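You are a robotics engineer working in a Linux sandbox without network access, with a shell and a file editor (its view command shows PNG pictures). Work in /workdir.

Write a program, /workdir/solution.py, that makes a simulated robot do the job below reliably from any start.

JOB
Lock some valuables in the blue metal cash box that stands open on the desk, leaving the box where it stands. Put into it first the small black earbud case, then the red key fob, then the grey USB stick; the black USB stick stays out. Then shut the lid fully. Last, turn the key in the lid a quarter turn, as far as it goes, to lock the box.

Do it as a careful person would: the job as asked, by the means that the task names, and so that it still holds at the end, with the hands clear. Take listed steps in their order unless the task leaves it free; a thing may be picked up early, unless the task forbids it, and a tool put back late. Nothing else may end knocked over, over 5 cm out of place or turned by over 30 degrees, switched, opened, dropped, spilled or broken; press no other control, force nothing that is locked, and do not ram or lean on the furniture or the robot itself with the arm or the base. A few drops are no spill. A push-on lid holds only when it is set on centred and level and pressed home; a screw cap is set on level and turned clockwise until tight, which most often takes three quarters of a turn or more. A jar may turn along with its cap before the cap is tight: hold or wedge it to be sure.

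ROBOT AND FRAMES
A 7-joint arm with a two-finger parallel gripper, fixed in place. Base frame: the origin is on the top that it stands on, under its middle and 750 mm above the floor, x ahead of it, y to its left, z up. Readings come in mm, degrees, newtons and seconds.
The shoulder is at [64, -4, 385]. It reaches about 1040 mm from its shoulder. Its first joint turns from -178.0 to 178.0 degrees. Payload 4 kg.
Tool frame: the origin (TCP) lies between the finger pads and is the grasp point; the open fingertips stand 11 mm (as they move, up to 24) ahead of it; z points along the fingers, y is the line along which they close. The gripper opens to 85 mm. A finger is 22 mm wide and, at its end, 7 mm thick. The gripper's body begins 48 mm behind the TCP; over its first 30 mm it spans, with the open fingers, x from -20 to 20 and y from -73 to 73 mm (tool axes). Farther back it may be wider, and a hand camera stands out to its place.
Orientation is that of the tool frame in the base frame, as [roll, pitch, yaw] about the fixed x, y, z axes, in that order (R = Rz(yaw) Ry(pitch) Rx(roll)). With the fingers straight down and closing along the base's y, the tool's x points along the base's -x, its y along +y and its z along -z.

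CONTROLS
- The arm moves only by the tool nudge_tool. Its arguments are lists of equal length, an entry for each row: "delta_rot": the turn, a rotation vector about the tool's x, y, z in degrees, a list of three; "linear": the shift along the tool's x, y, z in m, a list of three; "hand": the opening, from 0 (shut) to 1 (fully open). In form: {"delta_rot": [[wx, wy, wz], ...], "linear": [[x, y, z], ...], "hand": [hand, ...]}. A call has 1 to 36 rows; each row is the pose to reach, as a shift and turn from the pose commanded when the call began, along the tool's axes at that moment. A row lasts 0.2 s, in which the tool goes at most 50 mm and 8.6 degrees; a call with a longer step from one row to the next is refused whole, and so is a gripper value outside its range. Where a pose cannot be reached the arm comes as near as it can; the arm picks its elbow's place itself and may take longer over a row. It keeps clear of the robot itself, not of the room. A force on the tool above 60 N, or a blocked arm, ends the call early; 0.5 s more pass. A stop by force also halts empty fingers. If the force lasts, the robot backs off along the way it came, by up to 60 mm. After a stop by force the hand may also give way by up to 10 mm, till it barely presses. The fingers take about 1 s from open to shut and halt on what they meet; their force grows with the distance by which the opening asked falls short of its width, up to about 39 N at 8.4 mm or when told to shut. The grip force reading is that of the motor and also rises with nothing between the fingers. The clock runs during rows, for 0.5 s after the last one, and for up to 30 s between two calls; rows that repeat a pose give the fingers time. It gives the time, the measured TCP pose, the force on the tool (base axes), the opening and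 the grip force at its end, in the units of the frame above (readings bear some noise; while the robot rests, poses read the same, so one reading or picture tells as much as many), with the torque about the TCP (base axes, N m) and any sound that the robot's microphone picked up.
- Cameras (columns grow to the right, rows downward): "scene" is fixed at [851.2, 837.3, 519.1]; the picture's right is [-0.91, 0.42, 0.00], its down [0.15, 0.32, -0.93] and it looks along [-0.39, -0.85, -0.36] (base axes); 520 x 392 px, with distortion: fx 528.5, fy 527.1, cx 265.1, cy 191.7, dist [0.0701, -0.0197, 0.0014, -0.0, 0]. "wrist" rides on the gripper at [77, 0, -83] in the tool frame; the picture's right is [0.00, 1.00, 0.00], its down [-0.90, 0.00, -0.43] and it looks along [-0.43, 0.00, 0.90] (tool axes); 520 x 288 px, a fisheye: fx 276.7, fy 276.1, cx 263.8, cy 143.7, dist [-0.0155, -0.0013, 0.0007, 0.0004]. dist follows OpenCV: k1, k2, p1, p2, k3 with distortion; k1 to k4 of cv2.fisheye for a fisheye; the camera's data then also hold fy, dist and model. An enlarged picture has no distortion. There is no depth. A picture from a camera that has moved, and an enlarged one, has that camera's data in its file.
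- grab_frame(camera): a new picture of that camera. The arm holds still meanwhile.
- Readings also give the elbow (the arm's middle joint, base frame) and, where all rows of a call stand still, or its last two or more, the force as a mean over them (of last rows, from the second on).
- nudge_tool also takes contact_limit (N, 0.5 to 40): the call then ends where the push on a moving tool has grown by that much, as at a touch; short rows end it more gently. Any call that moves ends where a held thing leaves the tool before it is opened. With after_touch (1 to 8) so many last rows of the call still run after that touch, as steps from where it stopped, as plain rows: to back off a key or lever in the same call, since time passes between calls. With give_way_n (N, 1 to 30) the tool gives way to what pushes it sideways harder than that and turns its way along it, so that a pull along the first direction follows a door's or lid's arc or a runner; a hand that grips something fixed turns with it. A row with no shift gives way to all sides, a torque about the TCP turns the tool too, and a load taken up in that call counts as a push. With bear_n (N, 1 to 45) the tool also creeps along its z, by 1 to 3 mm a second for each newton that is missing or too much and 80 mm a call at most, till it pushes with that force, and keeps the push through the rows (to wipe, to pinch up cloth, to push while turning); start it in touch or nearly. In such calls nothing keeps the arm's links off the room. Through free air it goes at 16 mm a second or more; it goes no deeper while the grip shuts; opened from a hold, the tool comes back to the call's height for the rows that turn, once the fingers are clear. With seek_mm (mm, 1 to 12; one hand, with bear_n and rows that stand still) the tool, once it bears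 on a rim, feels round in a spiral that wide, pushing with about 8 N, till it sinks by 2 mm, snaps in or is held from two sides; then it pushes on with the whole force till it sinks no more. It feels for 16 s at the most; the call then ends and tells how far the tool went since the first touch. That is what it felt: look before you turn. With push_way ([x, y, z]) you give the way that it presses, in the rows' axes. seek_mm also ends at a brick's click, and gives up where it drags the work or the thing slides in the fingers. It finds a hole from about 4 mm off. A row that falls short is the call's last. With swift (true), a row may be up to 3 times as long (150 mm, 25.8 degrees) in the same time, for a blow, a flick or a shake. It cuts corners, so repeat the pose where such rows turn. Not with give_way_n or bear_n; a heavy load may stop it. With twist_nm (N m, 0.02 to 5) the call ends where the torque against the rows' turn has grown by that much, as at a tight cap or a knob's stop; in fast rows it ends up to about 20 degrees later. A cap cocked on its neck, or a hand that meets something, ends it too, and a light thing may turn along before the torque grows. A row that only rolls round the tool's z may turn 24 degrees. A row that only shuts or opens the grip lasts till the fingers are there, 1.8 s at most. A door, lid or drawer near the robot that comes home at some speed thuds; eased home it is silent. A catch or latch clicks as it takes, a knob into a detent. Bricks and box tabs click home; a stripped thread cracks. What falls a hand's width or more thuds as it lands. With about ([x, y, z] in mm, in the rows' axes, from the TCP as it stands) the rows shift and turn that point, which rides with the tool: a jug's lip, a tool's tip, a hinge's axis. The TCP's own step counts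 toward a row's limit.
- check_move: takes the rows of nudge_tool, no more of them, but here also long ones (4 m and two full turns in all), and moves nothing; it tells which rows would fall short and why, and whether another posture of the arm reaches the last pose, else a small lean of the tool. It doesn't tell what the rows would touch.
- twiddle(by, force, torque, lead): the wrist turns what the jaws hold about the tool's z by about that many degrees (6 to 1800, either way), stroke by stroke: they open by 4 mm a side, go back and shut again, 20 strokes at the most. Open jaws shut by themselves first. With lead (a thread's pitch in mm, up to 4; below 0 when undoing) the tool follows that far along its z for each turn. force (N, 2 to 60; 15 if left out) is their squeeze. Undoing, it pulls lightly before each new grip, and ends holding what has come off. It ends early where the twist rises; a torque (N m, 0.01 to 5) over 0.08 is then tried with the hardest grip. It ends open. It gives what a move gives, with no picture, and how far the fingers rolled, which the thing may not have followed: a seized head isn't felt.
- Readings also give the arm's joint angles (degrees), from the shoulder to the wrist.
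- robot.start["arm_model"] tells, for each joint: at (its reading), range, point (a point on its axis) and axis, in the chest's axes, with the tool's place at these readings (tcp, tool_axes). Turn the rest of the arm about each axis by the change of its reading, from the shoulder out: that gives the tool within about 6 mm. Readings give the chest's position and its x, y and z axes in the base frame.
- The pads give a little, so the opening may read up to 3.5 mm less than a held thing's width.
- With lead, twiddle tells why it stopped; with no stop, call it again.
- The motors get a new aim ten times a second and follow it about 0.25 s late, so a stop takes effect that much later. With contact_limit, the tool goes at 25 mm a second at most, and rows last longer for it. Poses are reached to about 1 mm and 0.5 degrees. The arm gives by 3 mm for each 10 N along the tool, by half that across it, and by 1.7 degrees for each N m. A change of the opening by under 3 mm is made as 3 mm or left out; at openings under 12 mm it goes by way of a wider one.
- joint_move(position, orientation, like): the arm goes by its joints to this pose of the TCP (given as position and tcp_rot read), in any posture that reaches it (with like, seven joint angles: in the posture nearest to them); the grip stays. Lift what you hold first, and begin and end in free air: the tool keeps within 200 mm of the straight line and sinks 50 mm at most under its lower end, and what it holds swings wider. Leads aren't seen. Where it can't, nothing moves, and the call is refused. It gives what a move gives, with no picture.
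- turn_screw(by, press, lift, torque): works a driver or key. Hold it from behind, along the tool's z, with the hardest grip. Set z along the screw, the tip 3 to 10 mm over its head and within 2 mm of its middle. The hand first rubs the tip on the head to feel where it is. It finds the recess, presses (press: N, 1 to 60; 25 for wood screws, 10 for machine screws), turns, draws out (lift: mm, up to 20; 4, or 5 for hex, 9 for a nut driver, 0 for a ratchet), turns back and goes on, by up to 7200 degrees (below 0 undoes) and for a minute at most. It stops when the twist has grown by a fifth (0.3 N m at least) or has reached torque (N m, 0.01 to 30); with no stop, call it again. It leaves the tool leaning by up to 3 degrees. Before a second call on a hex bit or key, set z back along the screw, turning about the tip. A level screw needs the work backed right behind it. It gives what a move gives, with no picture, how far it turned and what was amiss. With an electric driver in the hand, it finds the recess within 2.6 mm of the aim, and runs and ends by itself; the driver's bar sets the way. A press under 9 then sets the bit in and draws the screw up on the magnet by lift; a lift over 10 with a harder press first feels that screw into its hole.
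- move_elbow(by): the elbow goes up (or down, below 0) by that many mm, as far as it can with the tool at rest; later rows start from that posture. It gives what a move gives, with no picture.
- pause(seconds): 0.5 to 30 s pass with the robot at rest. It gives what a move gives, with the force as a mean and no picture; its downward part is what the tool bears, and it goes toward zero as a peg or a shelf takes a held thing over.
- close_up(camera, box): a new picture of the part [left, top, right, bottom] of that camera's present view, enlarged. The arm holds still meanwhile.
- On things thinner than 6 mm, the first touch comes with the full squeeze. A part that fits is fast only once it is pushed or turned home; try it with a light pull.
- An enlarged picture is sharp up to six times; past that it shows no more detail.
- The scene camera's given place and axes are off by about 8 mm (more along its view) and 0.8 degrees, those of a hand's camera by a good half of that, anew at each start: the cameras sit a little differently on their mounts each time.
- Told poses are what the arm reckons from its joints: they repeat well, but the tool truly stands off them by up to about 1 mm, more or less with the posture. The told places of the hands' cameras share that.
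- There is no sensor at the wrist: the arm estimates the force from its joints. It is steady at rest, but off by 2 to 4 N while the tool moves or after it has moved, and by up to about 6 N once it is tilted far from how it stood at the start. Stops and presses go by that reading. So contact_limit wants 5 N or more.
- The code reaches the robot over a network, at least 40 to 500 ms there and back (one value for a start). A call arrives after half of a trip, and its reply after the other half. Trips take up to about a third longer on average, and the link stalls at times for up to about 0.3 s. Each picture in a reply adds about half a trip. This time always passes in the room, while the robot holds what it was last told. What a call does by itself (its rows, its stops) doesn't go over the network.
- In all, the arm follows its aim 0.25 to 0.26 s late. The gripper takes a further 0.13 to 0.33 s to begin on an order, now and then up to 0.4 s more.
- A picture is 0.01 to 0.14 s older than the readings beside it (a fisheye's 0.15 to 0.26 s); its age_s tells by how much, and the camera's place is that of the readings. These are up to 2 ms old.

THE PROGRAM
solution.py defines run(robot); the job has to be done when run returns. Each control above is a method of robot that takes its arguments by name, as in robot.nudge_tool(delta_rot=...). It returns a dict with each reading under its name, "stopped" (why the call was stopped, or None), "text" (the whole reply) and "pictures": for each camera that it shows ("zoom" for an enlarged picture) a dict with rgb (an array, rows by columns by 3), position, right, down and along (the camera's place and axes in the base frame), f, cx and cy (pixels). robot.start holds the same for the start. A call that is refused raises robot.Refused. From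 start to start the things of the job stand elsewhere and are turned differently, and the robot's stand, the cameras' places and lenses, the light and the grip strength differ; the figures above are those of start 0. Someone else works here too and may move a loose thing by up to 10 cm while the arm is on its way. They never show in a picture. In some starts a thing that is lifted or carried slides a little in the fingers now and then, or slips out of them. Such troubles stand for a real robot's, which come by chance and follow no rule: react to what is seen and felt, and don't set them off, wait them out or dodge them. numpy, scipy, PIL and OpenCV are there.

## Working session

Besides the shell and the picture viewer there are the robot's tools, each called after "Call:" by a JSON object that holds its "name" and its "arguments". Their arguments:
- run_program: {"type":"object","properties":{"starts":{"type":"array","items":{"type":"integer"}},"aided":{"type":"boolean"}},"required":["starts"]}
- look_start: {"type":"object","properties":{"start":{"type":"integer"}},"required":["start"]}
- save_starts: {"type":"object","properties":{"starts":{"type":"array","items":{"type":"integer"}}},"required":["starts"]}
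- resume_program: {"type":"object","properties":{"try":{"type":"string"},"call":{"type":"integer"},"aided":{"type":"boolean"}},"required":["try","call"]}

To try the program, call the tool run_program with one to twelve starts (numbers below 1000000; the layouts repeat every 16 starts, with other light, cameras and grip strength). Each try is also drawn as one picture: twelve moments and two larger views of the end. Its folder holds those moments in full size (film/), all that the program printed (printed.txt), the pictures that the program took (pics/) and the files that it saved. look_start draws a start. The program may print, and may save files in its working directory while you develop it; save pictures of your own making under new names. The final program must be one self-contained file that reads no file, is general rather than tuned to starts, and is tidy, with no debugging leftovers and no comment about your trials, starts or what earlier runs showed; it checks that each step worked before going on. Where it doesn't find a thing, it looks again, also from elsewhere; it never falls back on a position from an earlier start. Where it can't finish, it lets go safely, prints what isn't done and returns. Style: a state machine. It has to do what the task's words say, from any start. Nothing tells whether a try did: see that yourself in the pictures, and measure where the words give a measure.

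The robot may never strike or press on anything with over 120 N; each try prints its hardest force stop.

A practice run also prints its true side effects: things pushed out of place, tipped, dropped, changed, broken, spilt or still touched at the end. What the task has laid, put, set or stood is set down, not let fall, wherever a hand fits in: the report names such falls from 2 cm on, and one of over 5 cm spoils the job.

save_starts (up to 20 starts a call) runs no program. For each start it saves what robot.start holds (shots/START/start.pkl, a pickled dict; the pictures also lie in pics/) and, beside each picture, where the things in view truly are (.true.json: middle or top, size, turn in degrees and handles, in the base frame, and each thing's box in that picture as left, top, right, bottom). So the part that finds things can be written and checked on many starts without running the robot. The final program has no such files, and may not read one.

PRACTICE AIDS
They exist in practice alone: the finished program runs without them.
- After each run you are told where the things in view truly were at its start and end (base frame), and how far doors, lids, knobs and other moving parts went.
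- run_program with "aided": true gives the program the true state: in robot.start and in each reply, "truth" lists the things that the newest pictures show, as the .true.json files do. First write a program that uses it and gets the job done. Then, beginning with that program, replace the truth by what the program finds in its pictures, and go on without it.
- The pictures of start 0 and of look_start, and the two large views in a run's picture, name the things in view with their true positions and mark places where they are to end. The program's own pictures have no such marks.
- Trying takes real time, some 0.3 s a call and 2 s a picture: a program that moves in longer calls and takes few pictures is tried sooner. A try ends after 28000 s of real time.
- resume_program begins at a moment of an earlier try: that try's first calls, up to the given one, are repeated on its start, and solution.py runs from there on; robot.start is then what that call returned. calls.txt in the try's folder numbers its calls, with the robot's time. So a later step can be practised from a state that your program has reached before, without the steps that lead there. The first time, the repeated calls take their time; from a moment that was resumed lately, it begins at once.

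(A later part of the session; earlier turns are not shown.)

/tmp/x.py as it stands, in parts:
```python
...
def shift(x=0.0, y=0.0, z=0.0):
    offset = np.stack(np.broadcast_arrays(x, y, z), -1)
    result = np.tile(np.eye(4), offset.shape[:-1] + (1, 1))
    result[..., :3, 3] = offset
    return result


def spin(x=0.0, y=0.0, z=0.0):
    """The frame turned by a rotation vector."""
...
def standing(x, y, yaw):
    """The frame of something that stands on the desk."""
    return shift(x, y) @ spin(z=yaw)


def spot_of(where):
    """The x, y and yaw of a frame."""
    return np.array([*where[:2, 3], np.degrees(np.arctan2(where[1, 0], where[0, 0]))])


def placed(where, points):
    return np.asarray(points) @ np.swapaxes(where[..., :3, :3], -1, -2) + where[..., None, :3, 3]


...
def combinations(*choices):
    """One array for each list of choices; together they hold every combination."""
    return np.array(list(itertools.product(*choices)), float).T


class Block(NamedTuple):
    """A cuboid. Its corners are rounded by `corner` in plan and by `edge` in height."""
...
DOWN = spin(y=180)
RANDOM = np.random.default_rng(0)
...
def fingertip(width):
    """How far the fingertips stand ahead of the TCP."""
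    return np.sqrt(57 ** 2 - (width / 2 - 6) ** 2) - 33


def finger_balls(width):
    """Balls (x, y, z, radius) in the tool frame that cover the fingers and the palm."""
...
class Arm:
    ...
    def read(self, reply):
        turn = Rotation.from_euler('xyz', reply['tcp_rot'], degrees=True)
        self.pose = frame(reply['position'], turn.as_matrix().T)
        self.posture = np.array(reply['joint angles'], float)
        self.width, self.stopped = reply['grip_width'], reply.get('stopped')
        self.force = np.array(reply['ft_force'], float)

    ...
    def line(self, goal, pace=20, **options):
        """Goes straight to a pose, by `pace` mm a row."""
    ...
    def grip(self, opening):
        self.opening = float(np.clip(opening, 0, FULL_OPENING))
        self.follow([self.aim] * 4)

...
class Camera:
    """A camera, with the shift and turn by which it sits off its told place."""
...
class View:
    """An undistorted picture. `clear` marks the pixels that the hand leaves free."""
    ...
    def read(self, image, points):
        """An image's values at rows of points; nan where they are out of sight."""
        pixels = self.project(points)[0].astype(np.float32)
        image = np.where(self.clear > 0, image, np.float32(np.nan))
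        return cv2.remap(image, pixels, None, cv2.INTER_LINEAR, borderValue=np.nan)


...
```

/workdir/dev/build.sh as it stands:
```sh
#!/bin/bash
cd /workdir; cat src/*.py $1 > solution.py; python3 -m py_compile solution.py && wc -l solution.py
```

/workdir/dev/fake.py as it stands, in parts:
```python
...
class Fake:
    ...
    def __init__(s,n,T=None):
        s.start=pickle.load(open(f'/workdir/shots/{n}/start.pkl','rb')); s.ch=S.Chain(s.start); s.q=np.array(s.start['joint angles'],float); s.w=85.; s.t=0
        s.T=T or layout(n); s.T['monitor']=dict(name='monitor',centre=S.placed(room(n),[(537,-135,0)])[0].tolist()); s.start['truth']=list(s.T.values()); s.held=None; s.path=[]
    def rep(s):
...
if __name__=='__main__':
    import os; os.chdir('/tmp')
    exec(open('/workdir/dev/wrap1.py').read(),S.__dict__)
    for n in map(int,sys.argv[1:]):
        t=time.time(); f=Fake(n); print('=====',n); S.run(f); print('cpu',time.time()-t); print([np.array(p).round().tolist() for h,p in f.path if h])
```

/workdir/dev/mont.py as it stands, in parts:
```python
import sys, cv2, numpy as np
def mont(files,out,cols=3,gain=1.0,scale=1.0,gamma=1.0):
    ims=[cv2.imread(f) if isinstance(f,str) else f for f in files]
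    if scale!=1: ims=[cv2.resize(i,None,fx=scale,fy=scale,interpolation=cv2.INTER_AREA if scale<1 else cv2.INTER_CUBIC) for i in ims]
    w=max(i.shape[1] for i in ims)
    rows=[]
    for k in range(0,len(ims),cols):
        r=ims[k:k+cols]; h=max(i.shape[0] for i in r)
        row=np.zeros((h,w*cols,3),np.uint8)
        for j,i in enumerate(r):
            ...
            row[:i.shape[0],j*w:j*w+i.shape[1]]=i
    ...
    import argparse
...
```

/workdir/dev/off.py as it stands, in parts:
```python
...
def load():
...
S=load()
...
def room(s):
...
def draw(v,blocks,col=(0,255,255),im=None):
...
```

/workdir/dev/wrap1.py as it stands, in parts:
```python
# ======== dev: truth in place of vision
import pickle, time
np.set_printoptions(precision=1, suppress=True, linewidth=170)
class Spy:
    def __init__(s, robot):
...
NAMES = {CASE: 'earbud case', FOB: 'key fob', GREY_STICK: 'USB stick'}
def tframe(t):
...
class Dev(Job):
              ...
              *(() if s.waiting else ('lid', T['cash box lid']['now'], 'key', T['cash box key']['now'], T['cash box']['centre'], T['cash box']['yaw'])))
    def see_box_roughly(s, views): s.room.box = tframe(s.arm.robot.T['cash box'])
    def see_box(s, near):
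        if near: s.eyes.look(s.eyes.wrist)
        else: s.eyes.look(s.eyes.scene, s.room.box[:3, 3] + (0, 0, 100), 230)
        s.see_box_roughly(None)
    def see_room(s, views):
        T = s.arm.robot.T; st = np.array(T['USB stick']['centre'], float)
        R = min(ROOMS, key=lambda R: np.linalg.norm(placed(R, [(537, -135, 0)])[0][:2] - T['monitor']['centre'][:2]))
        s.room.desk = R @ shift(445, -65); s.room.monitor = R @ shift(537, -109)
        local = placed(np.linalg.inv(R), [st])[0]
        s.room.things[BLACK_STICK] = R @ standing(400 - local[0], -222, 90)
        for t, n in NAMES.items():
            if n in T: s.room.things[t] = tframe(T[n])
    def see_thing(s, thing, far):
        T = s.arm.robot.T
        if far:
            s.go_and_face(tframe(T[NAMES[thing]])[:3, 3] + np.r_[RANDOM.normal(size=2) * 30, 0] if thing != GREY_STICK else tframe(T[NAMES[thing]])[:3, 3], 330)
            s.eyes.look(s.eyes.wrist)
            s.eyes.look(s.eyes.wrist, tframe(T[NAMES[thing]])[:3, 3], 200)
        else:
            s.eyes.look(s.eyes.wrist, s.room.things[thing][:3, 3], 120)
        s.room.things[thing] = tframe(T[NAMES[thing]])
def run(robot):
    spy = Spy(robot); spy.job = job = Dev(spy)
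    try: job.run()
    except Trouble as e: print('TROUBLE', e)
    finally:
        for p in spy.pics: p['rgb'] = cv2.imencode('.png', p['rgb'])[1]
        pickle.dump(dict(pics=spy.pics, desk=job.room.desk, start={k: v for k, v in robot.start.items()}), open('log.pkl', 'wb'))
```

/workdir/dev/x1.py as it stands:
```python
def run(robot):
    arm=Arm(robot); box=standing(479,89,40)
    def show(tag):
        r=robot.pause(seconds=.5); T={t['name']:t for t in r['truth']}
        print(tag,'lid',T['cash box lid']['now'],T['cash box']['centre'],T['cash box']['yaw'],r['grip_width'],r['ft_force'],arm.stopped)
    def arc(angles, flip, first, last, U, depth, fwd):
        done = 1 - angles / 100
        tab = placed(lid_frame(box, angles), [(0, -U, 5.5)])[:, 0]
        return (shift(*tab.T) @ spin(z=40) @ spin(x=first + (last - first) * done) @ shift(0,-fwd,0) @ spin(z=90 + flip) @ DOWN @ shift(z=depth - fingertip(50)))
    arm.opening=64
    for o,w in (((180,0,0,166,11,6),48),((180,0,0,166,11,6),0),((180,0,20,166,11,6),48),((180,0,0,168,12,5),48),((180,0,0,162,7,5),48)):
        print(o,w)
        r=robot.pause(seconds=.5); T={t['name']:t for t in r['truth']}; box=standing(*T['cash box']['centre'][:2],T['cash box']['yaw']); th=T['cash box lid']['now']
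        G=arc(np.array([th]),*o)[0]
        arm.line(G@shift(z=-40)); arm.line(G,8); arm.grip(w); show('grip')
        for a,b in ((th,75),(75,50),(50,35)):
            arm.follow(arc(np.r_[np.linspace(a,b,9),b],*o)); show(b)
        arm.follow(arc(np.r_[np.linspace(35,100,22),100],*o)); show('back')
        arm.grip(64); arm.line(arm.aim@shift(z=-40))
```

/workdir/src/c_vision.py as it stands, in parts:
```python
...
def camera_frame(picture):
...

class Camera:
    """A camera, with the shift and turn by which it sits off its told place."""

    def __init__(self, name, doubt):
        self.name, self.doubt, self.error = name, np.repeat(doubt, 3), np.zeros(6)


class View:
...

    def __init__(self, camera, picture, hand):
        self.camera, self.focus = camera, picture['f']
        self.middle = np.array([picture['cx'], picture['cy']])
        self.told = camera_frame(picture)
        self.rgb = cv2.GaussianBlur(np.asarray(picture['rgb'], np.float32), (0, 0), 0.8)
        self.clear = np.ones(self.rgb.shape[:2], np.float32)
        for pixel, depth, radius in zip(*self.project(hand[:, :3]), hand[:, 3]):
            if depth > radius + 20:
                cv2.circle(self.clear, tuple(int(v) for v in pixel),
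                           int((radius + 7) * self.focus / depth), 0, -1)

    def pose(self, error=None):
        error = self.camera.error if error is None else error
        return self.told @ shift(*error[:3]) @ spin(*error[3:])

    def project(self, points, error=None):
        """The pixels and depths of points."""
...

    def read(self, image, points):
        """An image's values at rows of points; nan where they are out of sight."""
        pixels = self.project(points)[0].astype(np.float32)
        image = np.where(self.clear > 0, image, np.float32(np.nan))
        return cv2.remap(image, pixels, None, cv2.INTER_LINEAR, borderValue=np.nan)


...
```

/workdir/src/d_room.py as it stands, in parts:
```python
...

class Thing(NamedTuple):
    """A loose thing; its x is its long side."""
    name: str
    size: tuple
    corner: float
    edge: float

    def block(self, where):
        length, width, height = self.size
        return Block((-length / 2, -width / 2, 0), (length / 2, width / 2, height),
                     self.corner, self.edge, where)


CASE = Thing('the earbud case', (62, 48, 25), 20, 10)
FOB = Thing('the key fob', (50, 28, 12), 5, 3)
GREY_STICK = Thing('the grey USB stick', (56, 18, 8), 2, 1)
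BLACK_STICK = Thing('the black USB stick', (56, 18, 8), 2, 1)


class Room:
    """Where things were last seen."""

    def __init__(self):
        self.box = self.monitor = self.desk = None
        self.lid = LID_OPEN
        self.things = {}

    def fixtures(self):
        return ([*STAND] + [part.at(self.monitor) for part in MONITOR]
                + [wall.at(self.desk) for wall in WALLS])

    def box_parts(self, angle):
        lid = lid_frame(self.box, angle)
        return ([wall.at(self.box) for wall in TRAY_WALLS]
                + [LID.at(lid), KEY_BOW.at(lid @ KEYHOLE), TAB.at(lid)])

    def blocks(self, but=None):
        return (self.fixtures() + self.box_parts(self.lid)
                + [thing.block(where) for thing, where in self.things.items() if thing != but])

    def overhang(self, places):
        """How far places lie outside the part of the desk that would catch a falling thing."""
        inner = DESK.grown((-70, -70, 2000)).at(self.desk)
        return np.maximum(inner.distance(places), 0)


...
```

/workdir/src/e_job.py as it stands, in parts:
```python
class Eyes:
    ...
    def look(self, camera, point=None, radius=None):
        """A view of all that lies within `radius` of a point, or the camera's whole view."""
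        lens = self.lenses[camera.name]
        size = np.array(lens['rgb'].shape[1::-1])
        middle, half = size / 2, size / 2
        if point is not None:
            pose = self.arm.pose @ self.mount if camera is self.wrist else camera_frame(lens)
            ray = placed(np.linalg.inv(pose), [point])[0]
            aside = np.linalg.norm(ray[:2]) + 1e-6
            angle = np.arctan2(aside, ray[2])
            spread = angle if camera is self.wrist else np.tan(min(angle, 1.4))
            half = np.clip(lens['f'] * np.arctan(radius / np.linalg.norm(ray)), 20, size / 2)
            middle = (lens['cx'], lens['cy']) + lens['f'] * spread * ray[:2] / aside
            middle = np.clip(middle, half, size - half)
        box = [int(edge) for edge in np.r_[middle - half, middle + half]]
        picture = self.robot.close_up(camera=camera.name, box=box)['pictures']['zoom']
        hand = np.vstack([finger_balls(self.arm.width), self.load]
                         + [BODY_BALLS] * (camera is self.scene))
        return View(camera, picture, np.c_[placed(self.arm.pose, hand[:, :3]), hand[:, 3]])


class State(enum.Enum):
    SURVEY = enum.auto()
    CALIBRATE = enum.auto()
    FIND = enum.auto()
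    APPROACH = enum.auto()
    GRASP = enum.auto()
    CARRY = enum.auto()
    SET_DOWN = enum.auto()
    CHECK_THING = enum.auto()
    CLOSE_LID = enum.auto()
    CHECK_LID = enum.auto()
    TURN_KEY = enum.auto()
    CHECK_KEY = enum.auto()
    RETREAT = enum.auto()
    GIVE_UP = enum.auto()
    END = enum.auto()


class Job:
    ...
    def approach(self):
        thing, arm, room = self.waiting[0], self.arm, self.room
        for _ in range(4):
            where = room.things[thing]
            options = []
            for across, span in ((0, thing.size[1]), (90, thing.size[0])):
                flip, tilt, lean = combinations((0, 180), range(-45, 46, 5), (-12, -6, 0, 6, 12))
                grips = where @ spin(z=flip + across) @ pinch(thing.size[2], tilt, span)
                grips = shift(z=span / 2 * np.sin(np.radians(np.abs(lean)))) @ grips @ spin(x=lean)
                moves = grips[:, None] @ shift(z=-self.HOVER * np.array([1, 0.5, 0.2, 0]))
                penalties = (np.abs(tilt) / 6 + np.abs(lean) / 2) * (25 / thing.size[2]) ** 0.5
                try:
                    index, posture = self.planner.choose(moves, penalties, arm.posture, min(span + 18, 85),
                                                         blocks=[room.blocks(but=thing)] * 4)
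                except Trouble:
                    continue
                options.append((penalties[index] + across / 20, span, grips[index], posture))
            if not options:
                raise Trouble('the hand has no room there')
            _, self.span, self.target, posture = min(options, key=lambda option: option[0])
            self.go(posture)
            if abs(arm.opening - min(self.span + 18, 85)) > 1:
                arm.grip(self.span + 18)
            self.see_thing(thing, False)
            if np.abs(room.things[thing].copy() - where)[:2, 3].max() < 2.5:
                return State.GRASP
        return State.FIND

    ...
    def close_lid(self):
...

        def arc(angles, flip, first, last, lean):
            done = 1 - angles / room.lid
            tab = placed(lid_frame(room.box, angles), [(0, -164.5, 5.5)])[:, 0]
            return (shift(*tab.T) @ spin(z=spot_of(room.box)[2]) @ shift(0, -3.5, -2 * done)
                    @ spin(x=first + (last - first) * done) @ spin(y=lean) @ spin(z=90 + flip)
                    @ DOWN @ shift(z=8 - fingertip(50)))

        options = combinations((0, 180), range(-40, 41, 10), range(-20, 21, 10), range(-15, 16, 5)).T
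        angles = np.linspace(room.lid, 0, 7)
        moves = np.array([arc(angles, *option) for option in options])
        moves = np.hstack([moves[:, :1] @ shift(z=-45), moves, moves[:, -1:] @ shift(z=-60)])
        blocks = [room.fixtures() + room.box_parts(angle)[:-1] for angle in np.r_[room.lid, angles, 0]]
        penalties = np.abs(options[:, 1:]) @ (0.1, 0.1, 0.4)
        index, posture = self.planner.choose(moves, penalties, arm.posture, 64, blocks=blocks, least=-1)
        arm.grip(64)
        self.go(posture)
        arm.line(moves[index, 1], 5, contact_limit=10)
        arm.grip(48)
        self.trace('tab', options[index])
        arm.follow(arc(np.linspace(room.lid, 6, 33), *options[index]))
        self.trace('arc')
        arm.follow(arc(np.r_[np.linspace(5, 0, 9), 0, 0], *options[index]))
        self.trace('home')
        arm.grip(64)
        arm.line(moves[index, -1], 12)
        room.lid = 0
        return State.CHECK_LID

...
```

Call:
{"name": "resume_program", "arguments": {"try": "011_start0", "call": 98, "aided": true}}

```text
start 0: the program ran to its end; ended at 342 s after 75 calls; force stops 0; side effects: usb stick was pushed out of place; picture: runs/012_start0/film.png
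truly, at the start (base frame, mm): earbud case middle [804.0, 26.0, 13.0], turned -109.0 degrees; cash box middle [479.0, 89.0, 30.0], turned 40.0 degrees; key fob middle [705.0, 110.0, 6.0], turned -55.0 degrees; USB stick middle [180.0, -222.0, 4.0], turned 180.0 degrees; cash box lid middle [418.0, 162.0, 138.0], turned to 100.0 degrees (shut 0.0, open 100.0); cash box key middle [403.0, 180.0, 178.0], turned to 90.0 degrees (shut 0.0, open 90.0)
truly, at the end (base frame, mm): earbud case middle [484.0, 42.0, 18.0], turned 127.0 degrees; cash box middle [483.0, 75.0, 30.0], turned 40.0 degrees; USB stick middle [180.0, -222.0, 4.0], turned 180.0 degrees; cash box lid middle [424.0, 147.0, 138.0], turned to 98.8 degrees (shut 0.0, open 100.0); cash box key middle [409.0, 164.0, 178.0], turned to 90.0 degrees (shut 0.0, open 90.0); USB stick middle [421.0, 51.0, 11.0], turned 130.0 degrees; coin middle [488.0, 93.0, 5.0], turned 36.0 degrees; coin middle [450.0, 65.0, 5.0], turned 42.0 degrees; coin middle [520.0, 52.0, 5.0], turned 44.0 degrees; monitor middle [537.0, -135.0, 211.0], turned 180.0 degrees; coin middle [559.0, 80.0, 5.0], turned 36.0 degrees; coin middle [457.0, -13.0, 6.0], turned 36.0 degrees; desk drawer key middle [255.0, 203.0, -78.0], turned to 0.0 degrees (shut 0.0, open 90.0)
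truly, parts that move: cash box lid turns from 0 (shut) to 100 (open) degrees: 100 at the start, 31.9 to 100 on the way, 98.8 at the end; cash box key turns from 0 (shut) to 90 (open) degrees: 90 at the start, 90 to 90 on the way, 90 at the end; desk drawer key turns from 0 (shut) to 90 (open) degrees: 0 at the start, 0 to 0 on the way, 0 at the end; desk drawer slides from 0 (shut) to 320 (open) mm: 0 at the start, 0 to 0 on the way, 0 at the end
(180, 0, 0, 166, 11, 6) 48
grip lid 100.0 [478.0, 89.0, 30.0] 40.0 49.9 [1.1, 1.3, -1.1] None
75 lid 73.5 [478.0, 89.0, 30.0] 40.0 49.9 [0.8, -0.1, -3.0] None
50 lid 47.7 [480.0, 87.0, 30.0] 40.0 49.9 [-0.6, 2.4, -1.9] None
35 lid 32.3 [480.0, 86.0, 30.0] 40.0 49.9 [-2.5, 0.8, -3.0] None
back lid 100.0 [480.0, 86.0, 30.0] 40.0 49.9 [0.9, -3.6, 2.1] None
(180, 0, 0, 166, 11, 6) 0
grip lid 99.7 [479.0, 86.0, 30.0] 40.0 49.9 [-4.2, -1.4, 2.2] None
75 lid 73.5 [479.0, 85.0, 30.0] 40.0 49.9 [-1.6, -2.4, -3.7] None
50 lid 48.3 [482.0, 82.0, 30.0] 40.0 49.9 [0.2, 2.1, 0.9] None
35 lid 32.3 [483.0, 81.0, 30.0] 40.0 49.9 [0.3, -0.5, 3.2] None
back lid 99.6 [482.0, 81.0, 30.0] 40.0 49.9 [-3.8, -2.0, 9.7] None
(180, 0, 20, 166, 11, 6) 48
grip lid 99.7 [482.0, 81.0, 30.0] 40.0 49.9 [0.3, 2.6, 2.1] None
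75 lid 73.8 [481.0, 81.0, 30.0] 40.0 49.9 [0.4, 1.1, -2.1] None
50 lid 47.8 [481.0, 80.0, 30.0] 40.0 49.9 [-0.2, 1.2, -5.1] None
35 lid 32.4 [482.0, 79.0, 30.0] 40.0 49.9 [-0.8, 0.9, -2.2] None
back lid 100.0 [482.0, 79.0, 30.0] 40.0 49.9 [0.8, -1.0, 4.6] None
(180, 0, 0, 168, 12, 5) 48
grip lid 100.0 [482.0, 79.0, 30.0] 40.0 49.9 [0.2, 0.2, 2.0] None
75 lid 73.3 [481.0, 78.0, 30.0] 40.0 49.9 [-0.3, 0.5, -3.8] None
50 lid 48.1 [483.0, 76.0, 30.0] 40.0 49.9 [-2.3, 0.7, -4.2] None
35 lid 31.9 [484.0, 76.0, 30.0] 40.0 49.9 [-3.1, 2.1, -1.0] None
back lid 100.0 [484.0, 76.0, 30.0] 40.0 49.9 [-1.2, -2.5, 2.6] None
(180, 0, 0, 162, 7, 5) 48
grip lid 100.0 [484.0, 76.0, 30.0] 40.0 49.9 [-1.5, -0.3, -0.8] None
75 lid 74.2 [483.0, 75.0, 30.0] 40.0 49.9 [-0.1, -0.1, -3.5] None
50 lid 48.3 [483.0, 75.0, 30.0] 40.0 49.9 [-1.9, 2.2, -2.2] None
35 lid 32.5 [483.0, 75.0, 30.0] 40.0 49.9 [-1.9, 2.0, -0.6] None
back lid 98.7 [484.0, 75.0, 30.0] 40.0 49.9 [-3.4, -1.9, 9.9] None
```

```bash
cd /workdir && python3 - <<'E'
p='dev/x1.py'; s=open(p).read()
s=s.replace("(((180,0,0,166,11,6),48),((180,0,0,166,11,6),0),((180,0,20,166,11,6),48),((180,0,0,168,12,5),48),((180,0,0,162,7,5),48))","(((180,0,20,158,2,7.5),48),((180,0,10,158,2,8.5),48),((180,0,0,158,2,8.5),48),((180,0,0,158,2,7.5),48))")
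s=s.replace("((th,75),(75,50),(50,35))","((th,75),(75,50),(50,25),(25,10),(10,2))").replace("np.linspace(35,100,22)","np.linspace(2,100,33)")
open(p,'w').write(s)
E
dev/build.sh dev/x1.py
```

```text
878 solution.py
```

Call:
{"name": "resume_program", "arguments": {"try": "011_start0", "call": 98, "aided": true}}

```text
start 0: the program ran to its end; ended at 352 s after 76 calls; force stops 0; side effects: usb stick was pushed out of place; picture: runs/013_start0/film.png
truly, at the start (base frame, mm): earbud case middle [804.0, 26.0, 13.0], turned -109.0 degrees; cash box middle [479.0, 89.0, 30.0], turned 40.0 degrees; key fob middle [705.0, 110.0, 6.0], turned -55.0 degrees; USB stick middle [180.0, -222.0, 4.0], turned 180.0 degrees; cash box lid middle [418.0, 162.0, 138.0], turned to 100.0 degrees (shut 0.0, open 100.0); cash box key middle [403.0, 180.0, 178.0], turned to 90.0 degrees (shut 0.0, open 90.0)
truly, at the end (base frame, mm): earbud case middle [479.0, 52.0, 18.0], turned 127.0 degrees; cash box middle [479.0, 86.0, 30.0], turned 40.0 degrees; key fob middle [526.0, 116.0, 12.0], turned -140.0 degrees; USB stick middle [180.0, -222.0, 4.0], turned 180.0 degrees; cash box lid middle [418.0, 159.0, 138.0], turned to 100.0 degrees (shut 0.0, open 100.0); cash box key middle [403.0, 177.0, 178.0], turned to 90.0 degrees (shut 0.0, open 90.0); USB stick middle [416.0, 62.0, 11.0], turned 130.0 degrees; coin middle [483.0, 104.0, 5.0], turned 36.0 degrees; coin middle [446.0, 76.0, 5.0], turned 42.0 degrees; coin middle [515.0, 63.0, 5.0], turned 44.0 degrees; coin middle [554.0, 91.0, 5.0], turned 36.0 degrees; coin middle [452.0, -2.0, 6.0], turned 35.0 degrees; monitor middle [541.0, -147.0, 211.0], turned 176.0 degrees; desk drawer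 key middle [255.0, 203.0, -78.0], turned to 0.0 degrees (shut 0.0, open 90.0)
truly, parts that move: cash box lid turns from 0 (shut) to 100 (open) degrees: 100 at the start, 2.4 to 100 on the way, 100 at the end; cash box key turns from 0 (shut) to 90 (open) degrees: 90 at the start, 90 to 90 on the way, 90 at the end; desk drawer key turns from 0 (shut) to 90 (open) degrees: 0 at the start, 0 to 0 on the way, 0 at the end
(180, 0, 20, 158, 2, 7.5) 48
grip lid 99.9 [479.0, 89.0, 30.0] 40.0 49.9 [0.0, 1.5, -0.8] None
75 lid 74.9 [479.0, 89.0, 30.0] 40.0 49.9 [-1.6, -0.5, -0.4] None
50 lid 49.9 [478.0, 88.0, 30.0] 40.0 49.9 [-0.3, 1.6, -2.9] None
25 lid 25.1 [479.0, 88.0, 30.0] 40.0 49.9 [-0.8, 0.9, -1.0] None
10 lid 10.2 [479.0, 88.0, 30.0] 40.0 49.9 [1.6, -1.9, 0.5] None
2 lid 2.4 [479.0, 88.0, 30.0] 40.0 49.9 [0.6, 1.4, -2.0] None
back lid 99.7 [479.0, 88.0, 30.0] 40.0 49.9 [0.2, 1.7, 2.0] None
(180, 0, 10, 158, 2, 8.5) 48
grip lid 99.6 [478.0, 88.0, 30.0] 40.0 49.9 [-2.1, 0.2, 1.0] None
75 lid 75.1 [478.0, 88.0, 30.0] 40.0 49.9 [-0.3, -0.3, -4.6] None
50 lid 50.2 [478.0, 87.0, 30.0] 40.0 49.9 [-0.6, 1.1, -1.9] None
25 lid 25.5 [478.0, 87.0, 30.0] 40.0 49.9 [-1.4, -2.2, -0.8] None
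10 lid 10.4 [479.0, 87.0, 30.0] 40.0 49.9 [-2.8, -0.2, -1.4] None
2 lid 2.7 [479.0, 87.0, 30.0] 40.0 49.9 [-1.0, -0.6, -0.7] None
back lid 99.9 [479.0, 87.0, 30.0] 40.0 49.9 [-1.4, -1.0, 1.9] None
(180, 0, 0, 158, 2, 8.5) 48
grip lid 99.9 [479.0, 87.0, 30.0] 40.0 49.9 [-1.0, 0.2, 1.9] None
75 lid 74.9 [478.0, 86.0, 30.0] 40.0 49.9 [2.0, 1.4, -4.4] None
50 lid 50.3 [479.0, 86.0, 30.0] 40.0 49.9 [-3.3, 1.5, -4.4] None
25 lid 25.6 [479.0, 86.0, 30.0] 40.0 49.9 [-1.3, -1.2, 0.5] None
10 lid 10.9 [479.0, 86.0, 30.0] 40.0 49.9 [-2.2, -0.8, -1.3] None
2 lid 3.3 [479.0, 86.0, 30.0] 40.0 49.9 [-1.0, -1.1, -3.0] None
back lid 100.0 [479.0, 86.0, 30.0] 40.0 49.9 [-0.1, -0.6, -0.7] None
(180, 0, 0, 158, 2, 7.5) 48
grip lid 100.0 [479.0, 86.0, 30.0] 40.0 49.9 [-1.2, -0.4, -0.1] None
75 lid 74.9 [479.0, 86.0, 30.0] 40.0 49.9 [1.8, 0.9, 0.2] None
50 lid 50.0 [479.0, 86.0, 30.0] 40.0 49.9 [-0.4, 0.0, 0.5] None
25 lid 25.4 [479.0, 86.0, 30.0] 40.0 49.9 [-1.3, -1.2, -1.5] None
10 lid 10.6 [479.0, 86.0, 30.0] 40.0 49.9 [-1.7, -1.8, -0.6] None
2 lid 2.9 [479.0, 86.0, 30.0] 40.0 49.9 [-1.3, -1.1, -0.5] None
back lid 100.0 [479.0, 86.0, 30.0] 40.0 49.9 [0.4, 0.6, 3.1] None
```

```bash
cd /workdir/dev && cat >> off.py <<'E'
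def runlog(name):
    L=pickle.load(open(glob.glob(f'/workdir/runs/{name}*/log.pkl')[0],'rb'))
    cams={'scene':S.Camera('scene',(8,.8)),'wrist':S.Camera('wrist',(4,.5))}; V=[]
    for p in L['pics']:
        p['rgb']=cv2.imdecode(p['rgb'],1)
        hand=np.vstack([S.finger_balls(p['width']),p['load']]+[S.BODY_BALLS]*(p['camera']=='scene'))
        v=S.View(cams[p['camera']],p,np.c_[S.placed(p['pose'],hand[:,:3]),hand[:,3]]); v.p=p; V.append(v)
    return V,L
def label(im,t): cv2.putText(im,str(t),(4,16),0,.55,(0,255,255),1); return im
from mont import mont
E
python3 - <<'E'
from off import *
V,L=runlog('011')
print(len(V))
mont([label(draw(v,[]),f"{i} {v.p['tag']} f{v.focus:.0f}") for i,v in enumerate(V) if i in (1,2,3,4,6,7,10,11,12,13,14,16,17,18,19,20,24,25,26,29)],'/workdir/pics/m.png',5,scale=.75)
E
```

```text
36
```

View /workdir/pics/m.png

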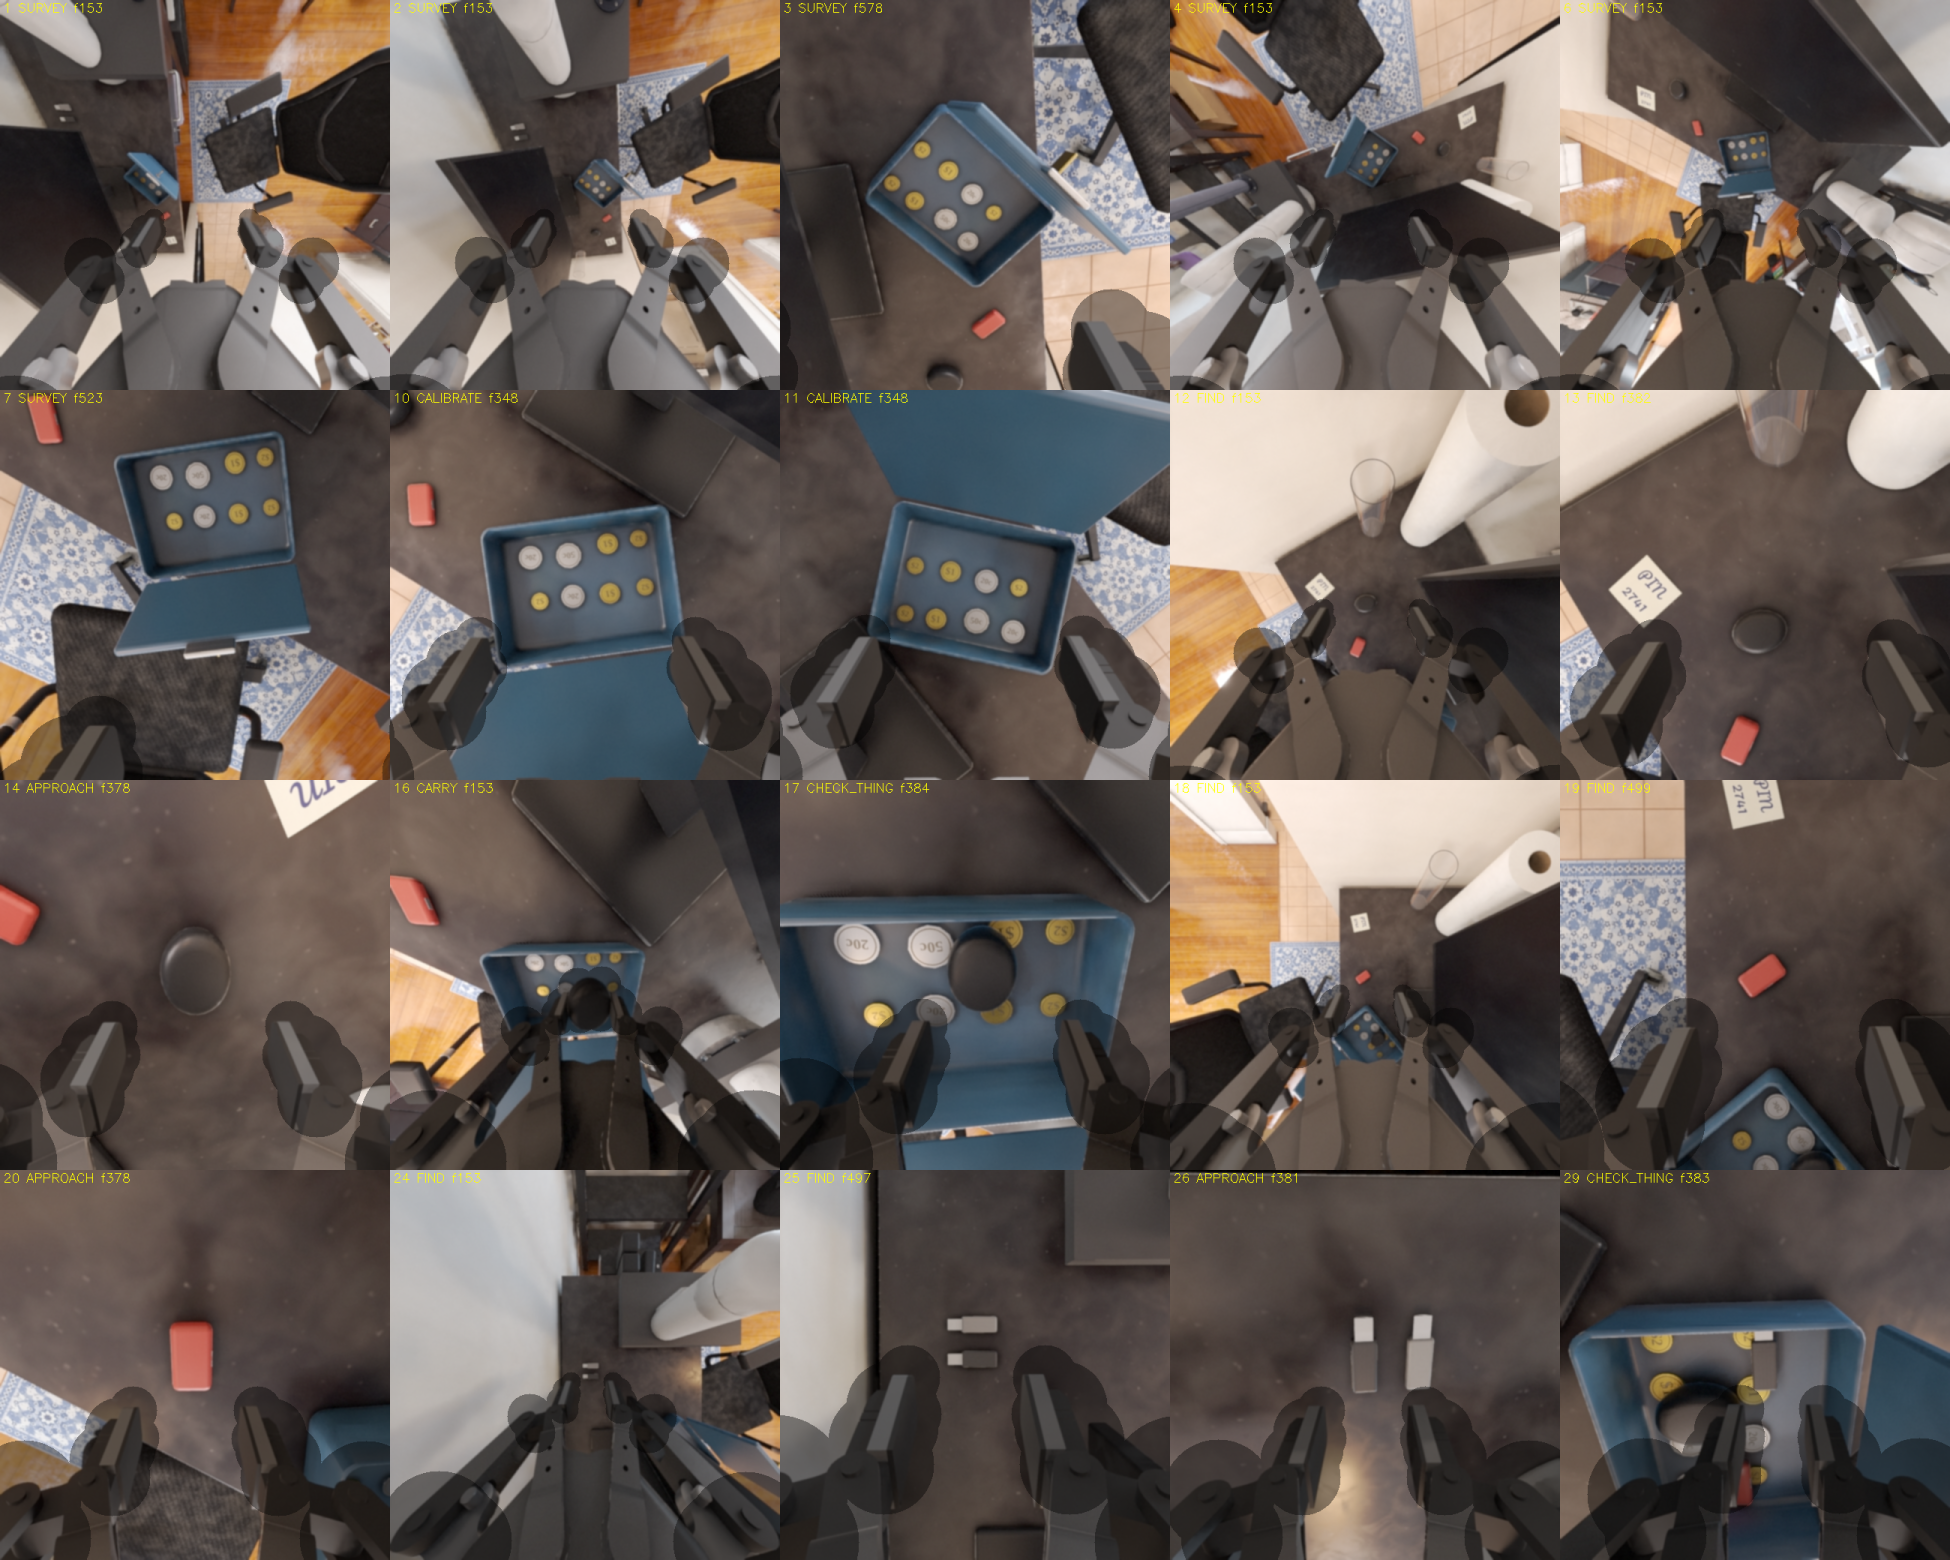

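```bash
cd /workdir && python3 - <<'E'
p='src/c_vision.py'; s=open(p).read()
a=s.index("    def __init__(self, camera, picture, hand):"); b=s.index("    def pose(self, error=None):")
s=s[:a]+'''    def __init__(self, camera, picture, hand):
        self.camera, self.told, self.focus = camera, camera_frame(picture), picture['f']
        self.middle = np.array([picture['cx'], picture['cy']])
        self.rgb = cv2.GaussianBlur(np.asarray(picture['rgb'], np.float32), (0, 0), 0.8)
        self.clear = ~self.covered(hand)

'''+s[b:]
s=s.replace('''    def read(self, image, points):''','''    def covered(self, clouds):
        """The pixels that lie behind the convex hull of any of the clouds of points."""
        mask = np.zeros(self.rgb.shape[:2], np.uint8)
        for cloud in clouds:
            pixels, depths = self.project(cloud)
            if depths.max() > 1:
                cv2.fillConvexPoly(mask, cv2.convexHull(pixels.round().astype(np.int32)), 1)
        return mask > 0

    def read(self, image, points):''').replace("np.where(self.clear > 0, image","np.where(self.clear, image")
s=s.replace('''class Camera:''','''def hand_outline(tool, width, load):
    """Clouds of points that cover the two halves of the hand, and its load."""
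    balls, corners = finger_balls(width), combinations((-1, 1), (-1, 1), (-1, 1)).T
    groups = [balls[balls[:, 1] > 22], balls[balls[:, 1] < -22], balls[balls[:, 2] < -60], load]
    return [placed(tool, (group[:, None, :3] + (group[:, None, 3:] + 5) * corners * 0.9).reshape(-1, 3))
            for group in groups if len(group)]


class Camera:''')
open(p,'w').write(s)

p='src/d_room.py'; s=open(p).read()
a=s.index("class Thing("); b=s.index("class Room:")
s=s[:a]+'''class Thing(NamedTuple):
    """A loose thing, with its long side along x. It is an oval or a rounded cuboid."""
    name: str
    size: tuple
    oval: bool

    def block(self, where):
        length, width, height = self.size
        return Block((-length / 2, -width / 2, 0), (length / 2, width / 2, height), where=where)

    def span(self, across):
        """Its width between fingers that are turned by `across` from the narrowest way."""
        angle = np.radians(across)
        return np.hypot(self.size[1] * np.cos(angle), self.size[0] * np.sin(angle))


CASE = Thing('the earbud case', (62, 48, 25), True)
FOB = Thing('the key fob', (50, 28, 12), False)
GREY_STICK = Thing('the grey USB stick', (56, 18, 8), False)
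BLACK_STICK = Thing('the black USB stick', (56, 18, 8), False)


'''+s[b:]
open(p,'w').write(s)

p='src/e_job.py'; s=open(p).read()
a=s.index("        hand = np.vstack([finger_balls(self.arm.width), self.load]"); b=s.index("class State(")
s=s[:a]+'''        return View(camera, picture, hand_outline(self.arm.pose, self.arm.width, self.load))


'''+s[b:]
s=s.replace("""            for across, span in ((0, thing.size[1]), (90, thing.size[0])):
                flip, tilt, lean = combinations((0, 180), range(-45, 46, 5), (-12, -6, 0, 6, 12))
""","""            for across in (0, -30, 30, -60, 60, 90) if thing.oval else (0, 90):
                span = thing.span(across)
                flip, tilt, lean = combinations((0, 180), range(-45, 46, 5), (-12, -6, 0, 6, 12))
""").replace("penalties[index] + across / 20","penalties[index] + abs(across) / 20")
s=s.replace("""[(0, -164.5, 5.5)])[:, 0]
            return (shift(*tab.T) @ spin(z=spot_of(room.box)[2]) @ shift(0, -3.5, -2 * done)
                    @ spin(x=first + (last - first) * done) @ spin(y=lean) @ spin(z=90 + flip)
                    @ DOWN @ shift(z=8 - fingertip(50)))""","""[(0, -158, 5.5)])[:, 0]
            return (shift(*tab.T) @ spin(z=spot_of(room.box)[2])
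                    @ spin(x=first + (last - first) * done) @ spin(y=lean) @ shift(y=-8)
                    @ spin(z=90 + flip) @ DOWN @ shift(z=2 - fingertip(50)))""")
s=s.replace("range(-40, 41, 10), range(-20, 21, 10), range(-15, 16, 5)","range(-30, 41, 10), range(0, 31, 10), range(-15, 16, 5)")
s=s.replace("penalties = np.abs(options[:, 1:]) @ (0.1, 0.1, 0.4)","penalties = np.abs(options[:, 1:] - (0, 15, 0)) @ (0.1, 0.1, 0.4)")
s=s.replace("blocks = [room.fixtures() + room.box_parts(angle)[:-1] for angle in np.r_[room.lid, angles, 0]]","blocks = [room.fixtures()] * moves.shape[1]")
s=s.replace("64, blocks=blocks, least=-1)","64, blocks=blocks, least=12)").replace("np.r_[np.linspace(5, 0, 9), 0, 0]","np.r_[np.linspace(5, -1.2, 10), -1.2, -1.2]")
s=s.replace("""        arm.grip(64)
        arm.line(moves[index, -1], 12)""","""        arm.line(arc(np.array([0.5]), *options[index])[0])
        arm.grip(64)
        arm.line(moves[index, -1], 12)""")
open(p,'w').write(s)

p='dev/wrap1.py'; s=open(p).read()
s=s.replace("import pickle, time\n","import pickle, time, builtins\nLOG = []\ndef print(*a):\n    LOG.append(' '.join(map(str, a)))\n")
s=s.replace("    finally:\n","    finally:\n        open('log.txt', 'w').write('\\n'.join(LOG) + '\\n'); LOG.clear()\n")
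s=s.replace("np.r_[RANDOM.normal(size=2) * 30, 0] if thing != GREY_STICK else tframe(T[NAMES[thing]])[:3, 3], 330)","np.r_[np.random.uniform(-1, 1, 2) * 25, 25], 380)")
s=s.replace("""            s.eyes.look(s.eyes.wrist)
            s.eyes.look(s.eyes.wrist, tframe(T[NAMES[thing]])[:3, 3], 200)""","""            s.eyes.look(s.eyes.wrist, tframe(T[NAMES[thing]])[:3, 3] + np.r_[np.random.uniform(-1, 1, 2) * 60, 0], 260)""")
s=s.replace("""        if near: s.eyes.look(s.eyes.wrist)
        else: s.eyes.look(s.eyes.scene, s.room.box[:3, 3] + (0, 0, 100), 230)
""","""        if near: s.eyes.look(s.eyes.wrist, s.room.box[:3, 3] + (0, 0, 40), 230)
""")
s=s.replace("""        local = placed(np.linalg.inv(R), [st])[0]
""","""        s.room.monitor = standing(*T['monitor']['centre'][:2], T['monitor']['yaw'] - 180) @ shift(0, 26)
        local = placed(np.linalg.inv(R), [st])[0]
""")
s=s.replace("    def see_box_roughly(s, views): s.room.box = tframe(s.arm.robot.T['cash box'])","""    def see_box_roughly(s, views):
        s.room.box = tframe(s.arm.robot.T['cash box']); ax = s.arm.robot.T.get('cash box lid')""")
open(p,'w').write(s)
p='dev/off.py'; s=open(p).read()
s=s.replace("""        hand=np.vstack([S.finger_balls(p['width']),p['load']]+[S.BODY_BALLS]*(p['camera']=='scene'))
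        v=S.View(cams[p['camera']],p,np.c_[S.placed(p['pose'],hand[:,:3]),hand[:,3]])""","""        v=S.View(cams[p['camera']],p,S.hand_outline(p['pose'],p['width'],p['load']))""")
open(p,'w').write(s)
p='dev/fake.py'; s=open(p).read()
s=s.replace("centre=S.placed(room(n),[(537,-135,0)])[0].tolist())","centre=S.placed(room(n),[(537,-135,0)])[0].tolist(),yaw=180+S.spot_of(room(n))[2])").replace("S.run(f); print('cpu'","S.run(f); print(open('log.txt').read()); print('cpu'").replace("os.chdir('/tmp')","os.makedirs(f'/tmp/f{os.getpid()}'); os.chdir(f'/tmp/f{os.getpid()}')")
open(p,'w').write(s)
E
cd dev; export OMP_NUM_THREADS=1 OPENBLAS_NUM_THREADS=1; (python3 fake.py 0 1 2 3 4 5 6 7 > /tmp/a.txt 2>&1 &  python3 fake.py 8 9 10 11 12 13 14 15 > /tmp/b.txt 2>&1; wait); cat /tmp/a.txt /tmp/b.txt | grep -E "====|TROUBLE|tab|short|Error" | cut -c1-60 | paste - - ; grep -A8 "===== 3" /tmp/a.txt | cut -c1-120; ./build.sh dev/wrap1.py
```

```text
===== 0	tab [180.   0.   0.   0.] 98 225 [413.5 167.  234.4] [ 25.  
===== 1	tab [ 0. 10. 10.  0.] 94 216 [372.2  -8.9 232.7] [ 12.  18. 
===== 2	tab [ 0. 10. 10.  0.] 100 232 [455.8   1.2 232.7] [ 11.  22.
===== 3	tab [ 0.  0. 10.  0.] 96 202 [631.5 136.6 234.4] [  14.   46
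===== 4	tab [ 0. 10. 20.  0.] 97 220 [ 234.7 -175.2  232.7] [-28.   
===== 5	tab [180.   0.   0.  -5.] 102 223 [484.3 102.5 234.3] [ 19. 
===== 6	tab [ 0.  0. 10.  0.] 96 203 [347.6  19.6 234.4] [  3.  13. 
===== 7	tab [ 0.  0. 10.  0.] 94 208 [392.3 117.7 234.4] [ 19.  20. 
===== 8	tab [ 0.  0. 10.  0.] 92 201 [  63.5 -248.1  234.4] [-90.   
===== 9	tab [ 0.  0. 10.  0.] 91 189 [305.9  39.5 234.4] [  8.   9. 
===== 10	tab [ 0.  0. 10.  0.] 96 213 [296.  121.4 234.4] [ 26.  11. 
===== 11	tab [ 0.  0. 10.  0.] 91 208 [ 166.8 -206.7  234.4] [-64.   
===== 12	tab [180.   0.   0.   0.] 97 211 [399.1 178.2 234.4] [ 27.  
===== 13	tab [180.   0.  10.   0.] 95 204 [265.7 137.2 234.4] [ 33.  
===== 14	tab [180.   0.   0.   0.] 104 231 [491.8 114.6 234.4] [ 15. 
===== 15	tab [ 0.  0. 10.  0.] 95 222 [220.6 165.9 234.4] [ 45.   7. 
===== 3
SURVEY 0 0.0 [445.1 311.8 399.2] [ 33.  27.  -9.  73.   4.  80. 138.] w 85.2 F [0. 0. 0.]
CALIBRATE 15 19 [413.4  67.7 480. ] [ 11.   6.  -0.  86.   0.  88. -70.] w 85.0 F [0. 0. 0.]
FIND 21 34 [544.9 100.1 225.2] [  1.  33.  -7. 100. -10.  41.  62.] w 85.0 F [0. 0. 0.]
APPROACH 25 44 [801.6   6.9 280.1] [ 21.  60.  16.  46.  27.  66. -83.] w 85.0 F [0. 0. 0.]
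GRASP 29 54 [834.5 -56.8 102.1] [ 2. 74. 13. 35. -6. 58. 23.] w 69.85556864985668 F [0. 0. 0.]
CARRY 32 62 [834.5 -56.8 102.1] [ 2. 74. 13. 35. -6. 58. 23.] w 48 F [0. 0. 0.]
slot 56.0 -7.0 180.0 0.0 [31.2 13.2 10.  10. ] 32 62 [834.5 -56.8 102.1] [ 2. 74. 13. 35. -6. 58. 23.] w 48 F [0. 0. 0.]
SET_DOWN 38 74 [556.5  39.8 114.9] [ 20.  49.  10.  95.  13.  40. -58.] w 48 F [0. 0. 0.]
948 solution.py
```

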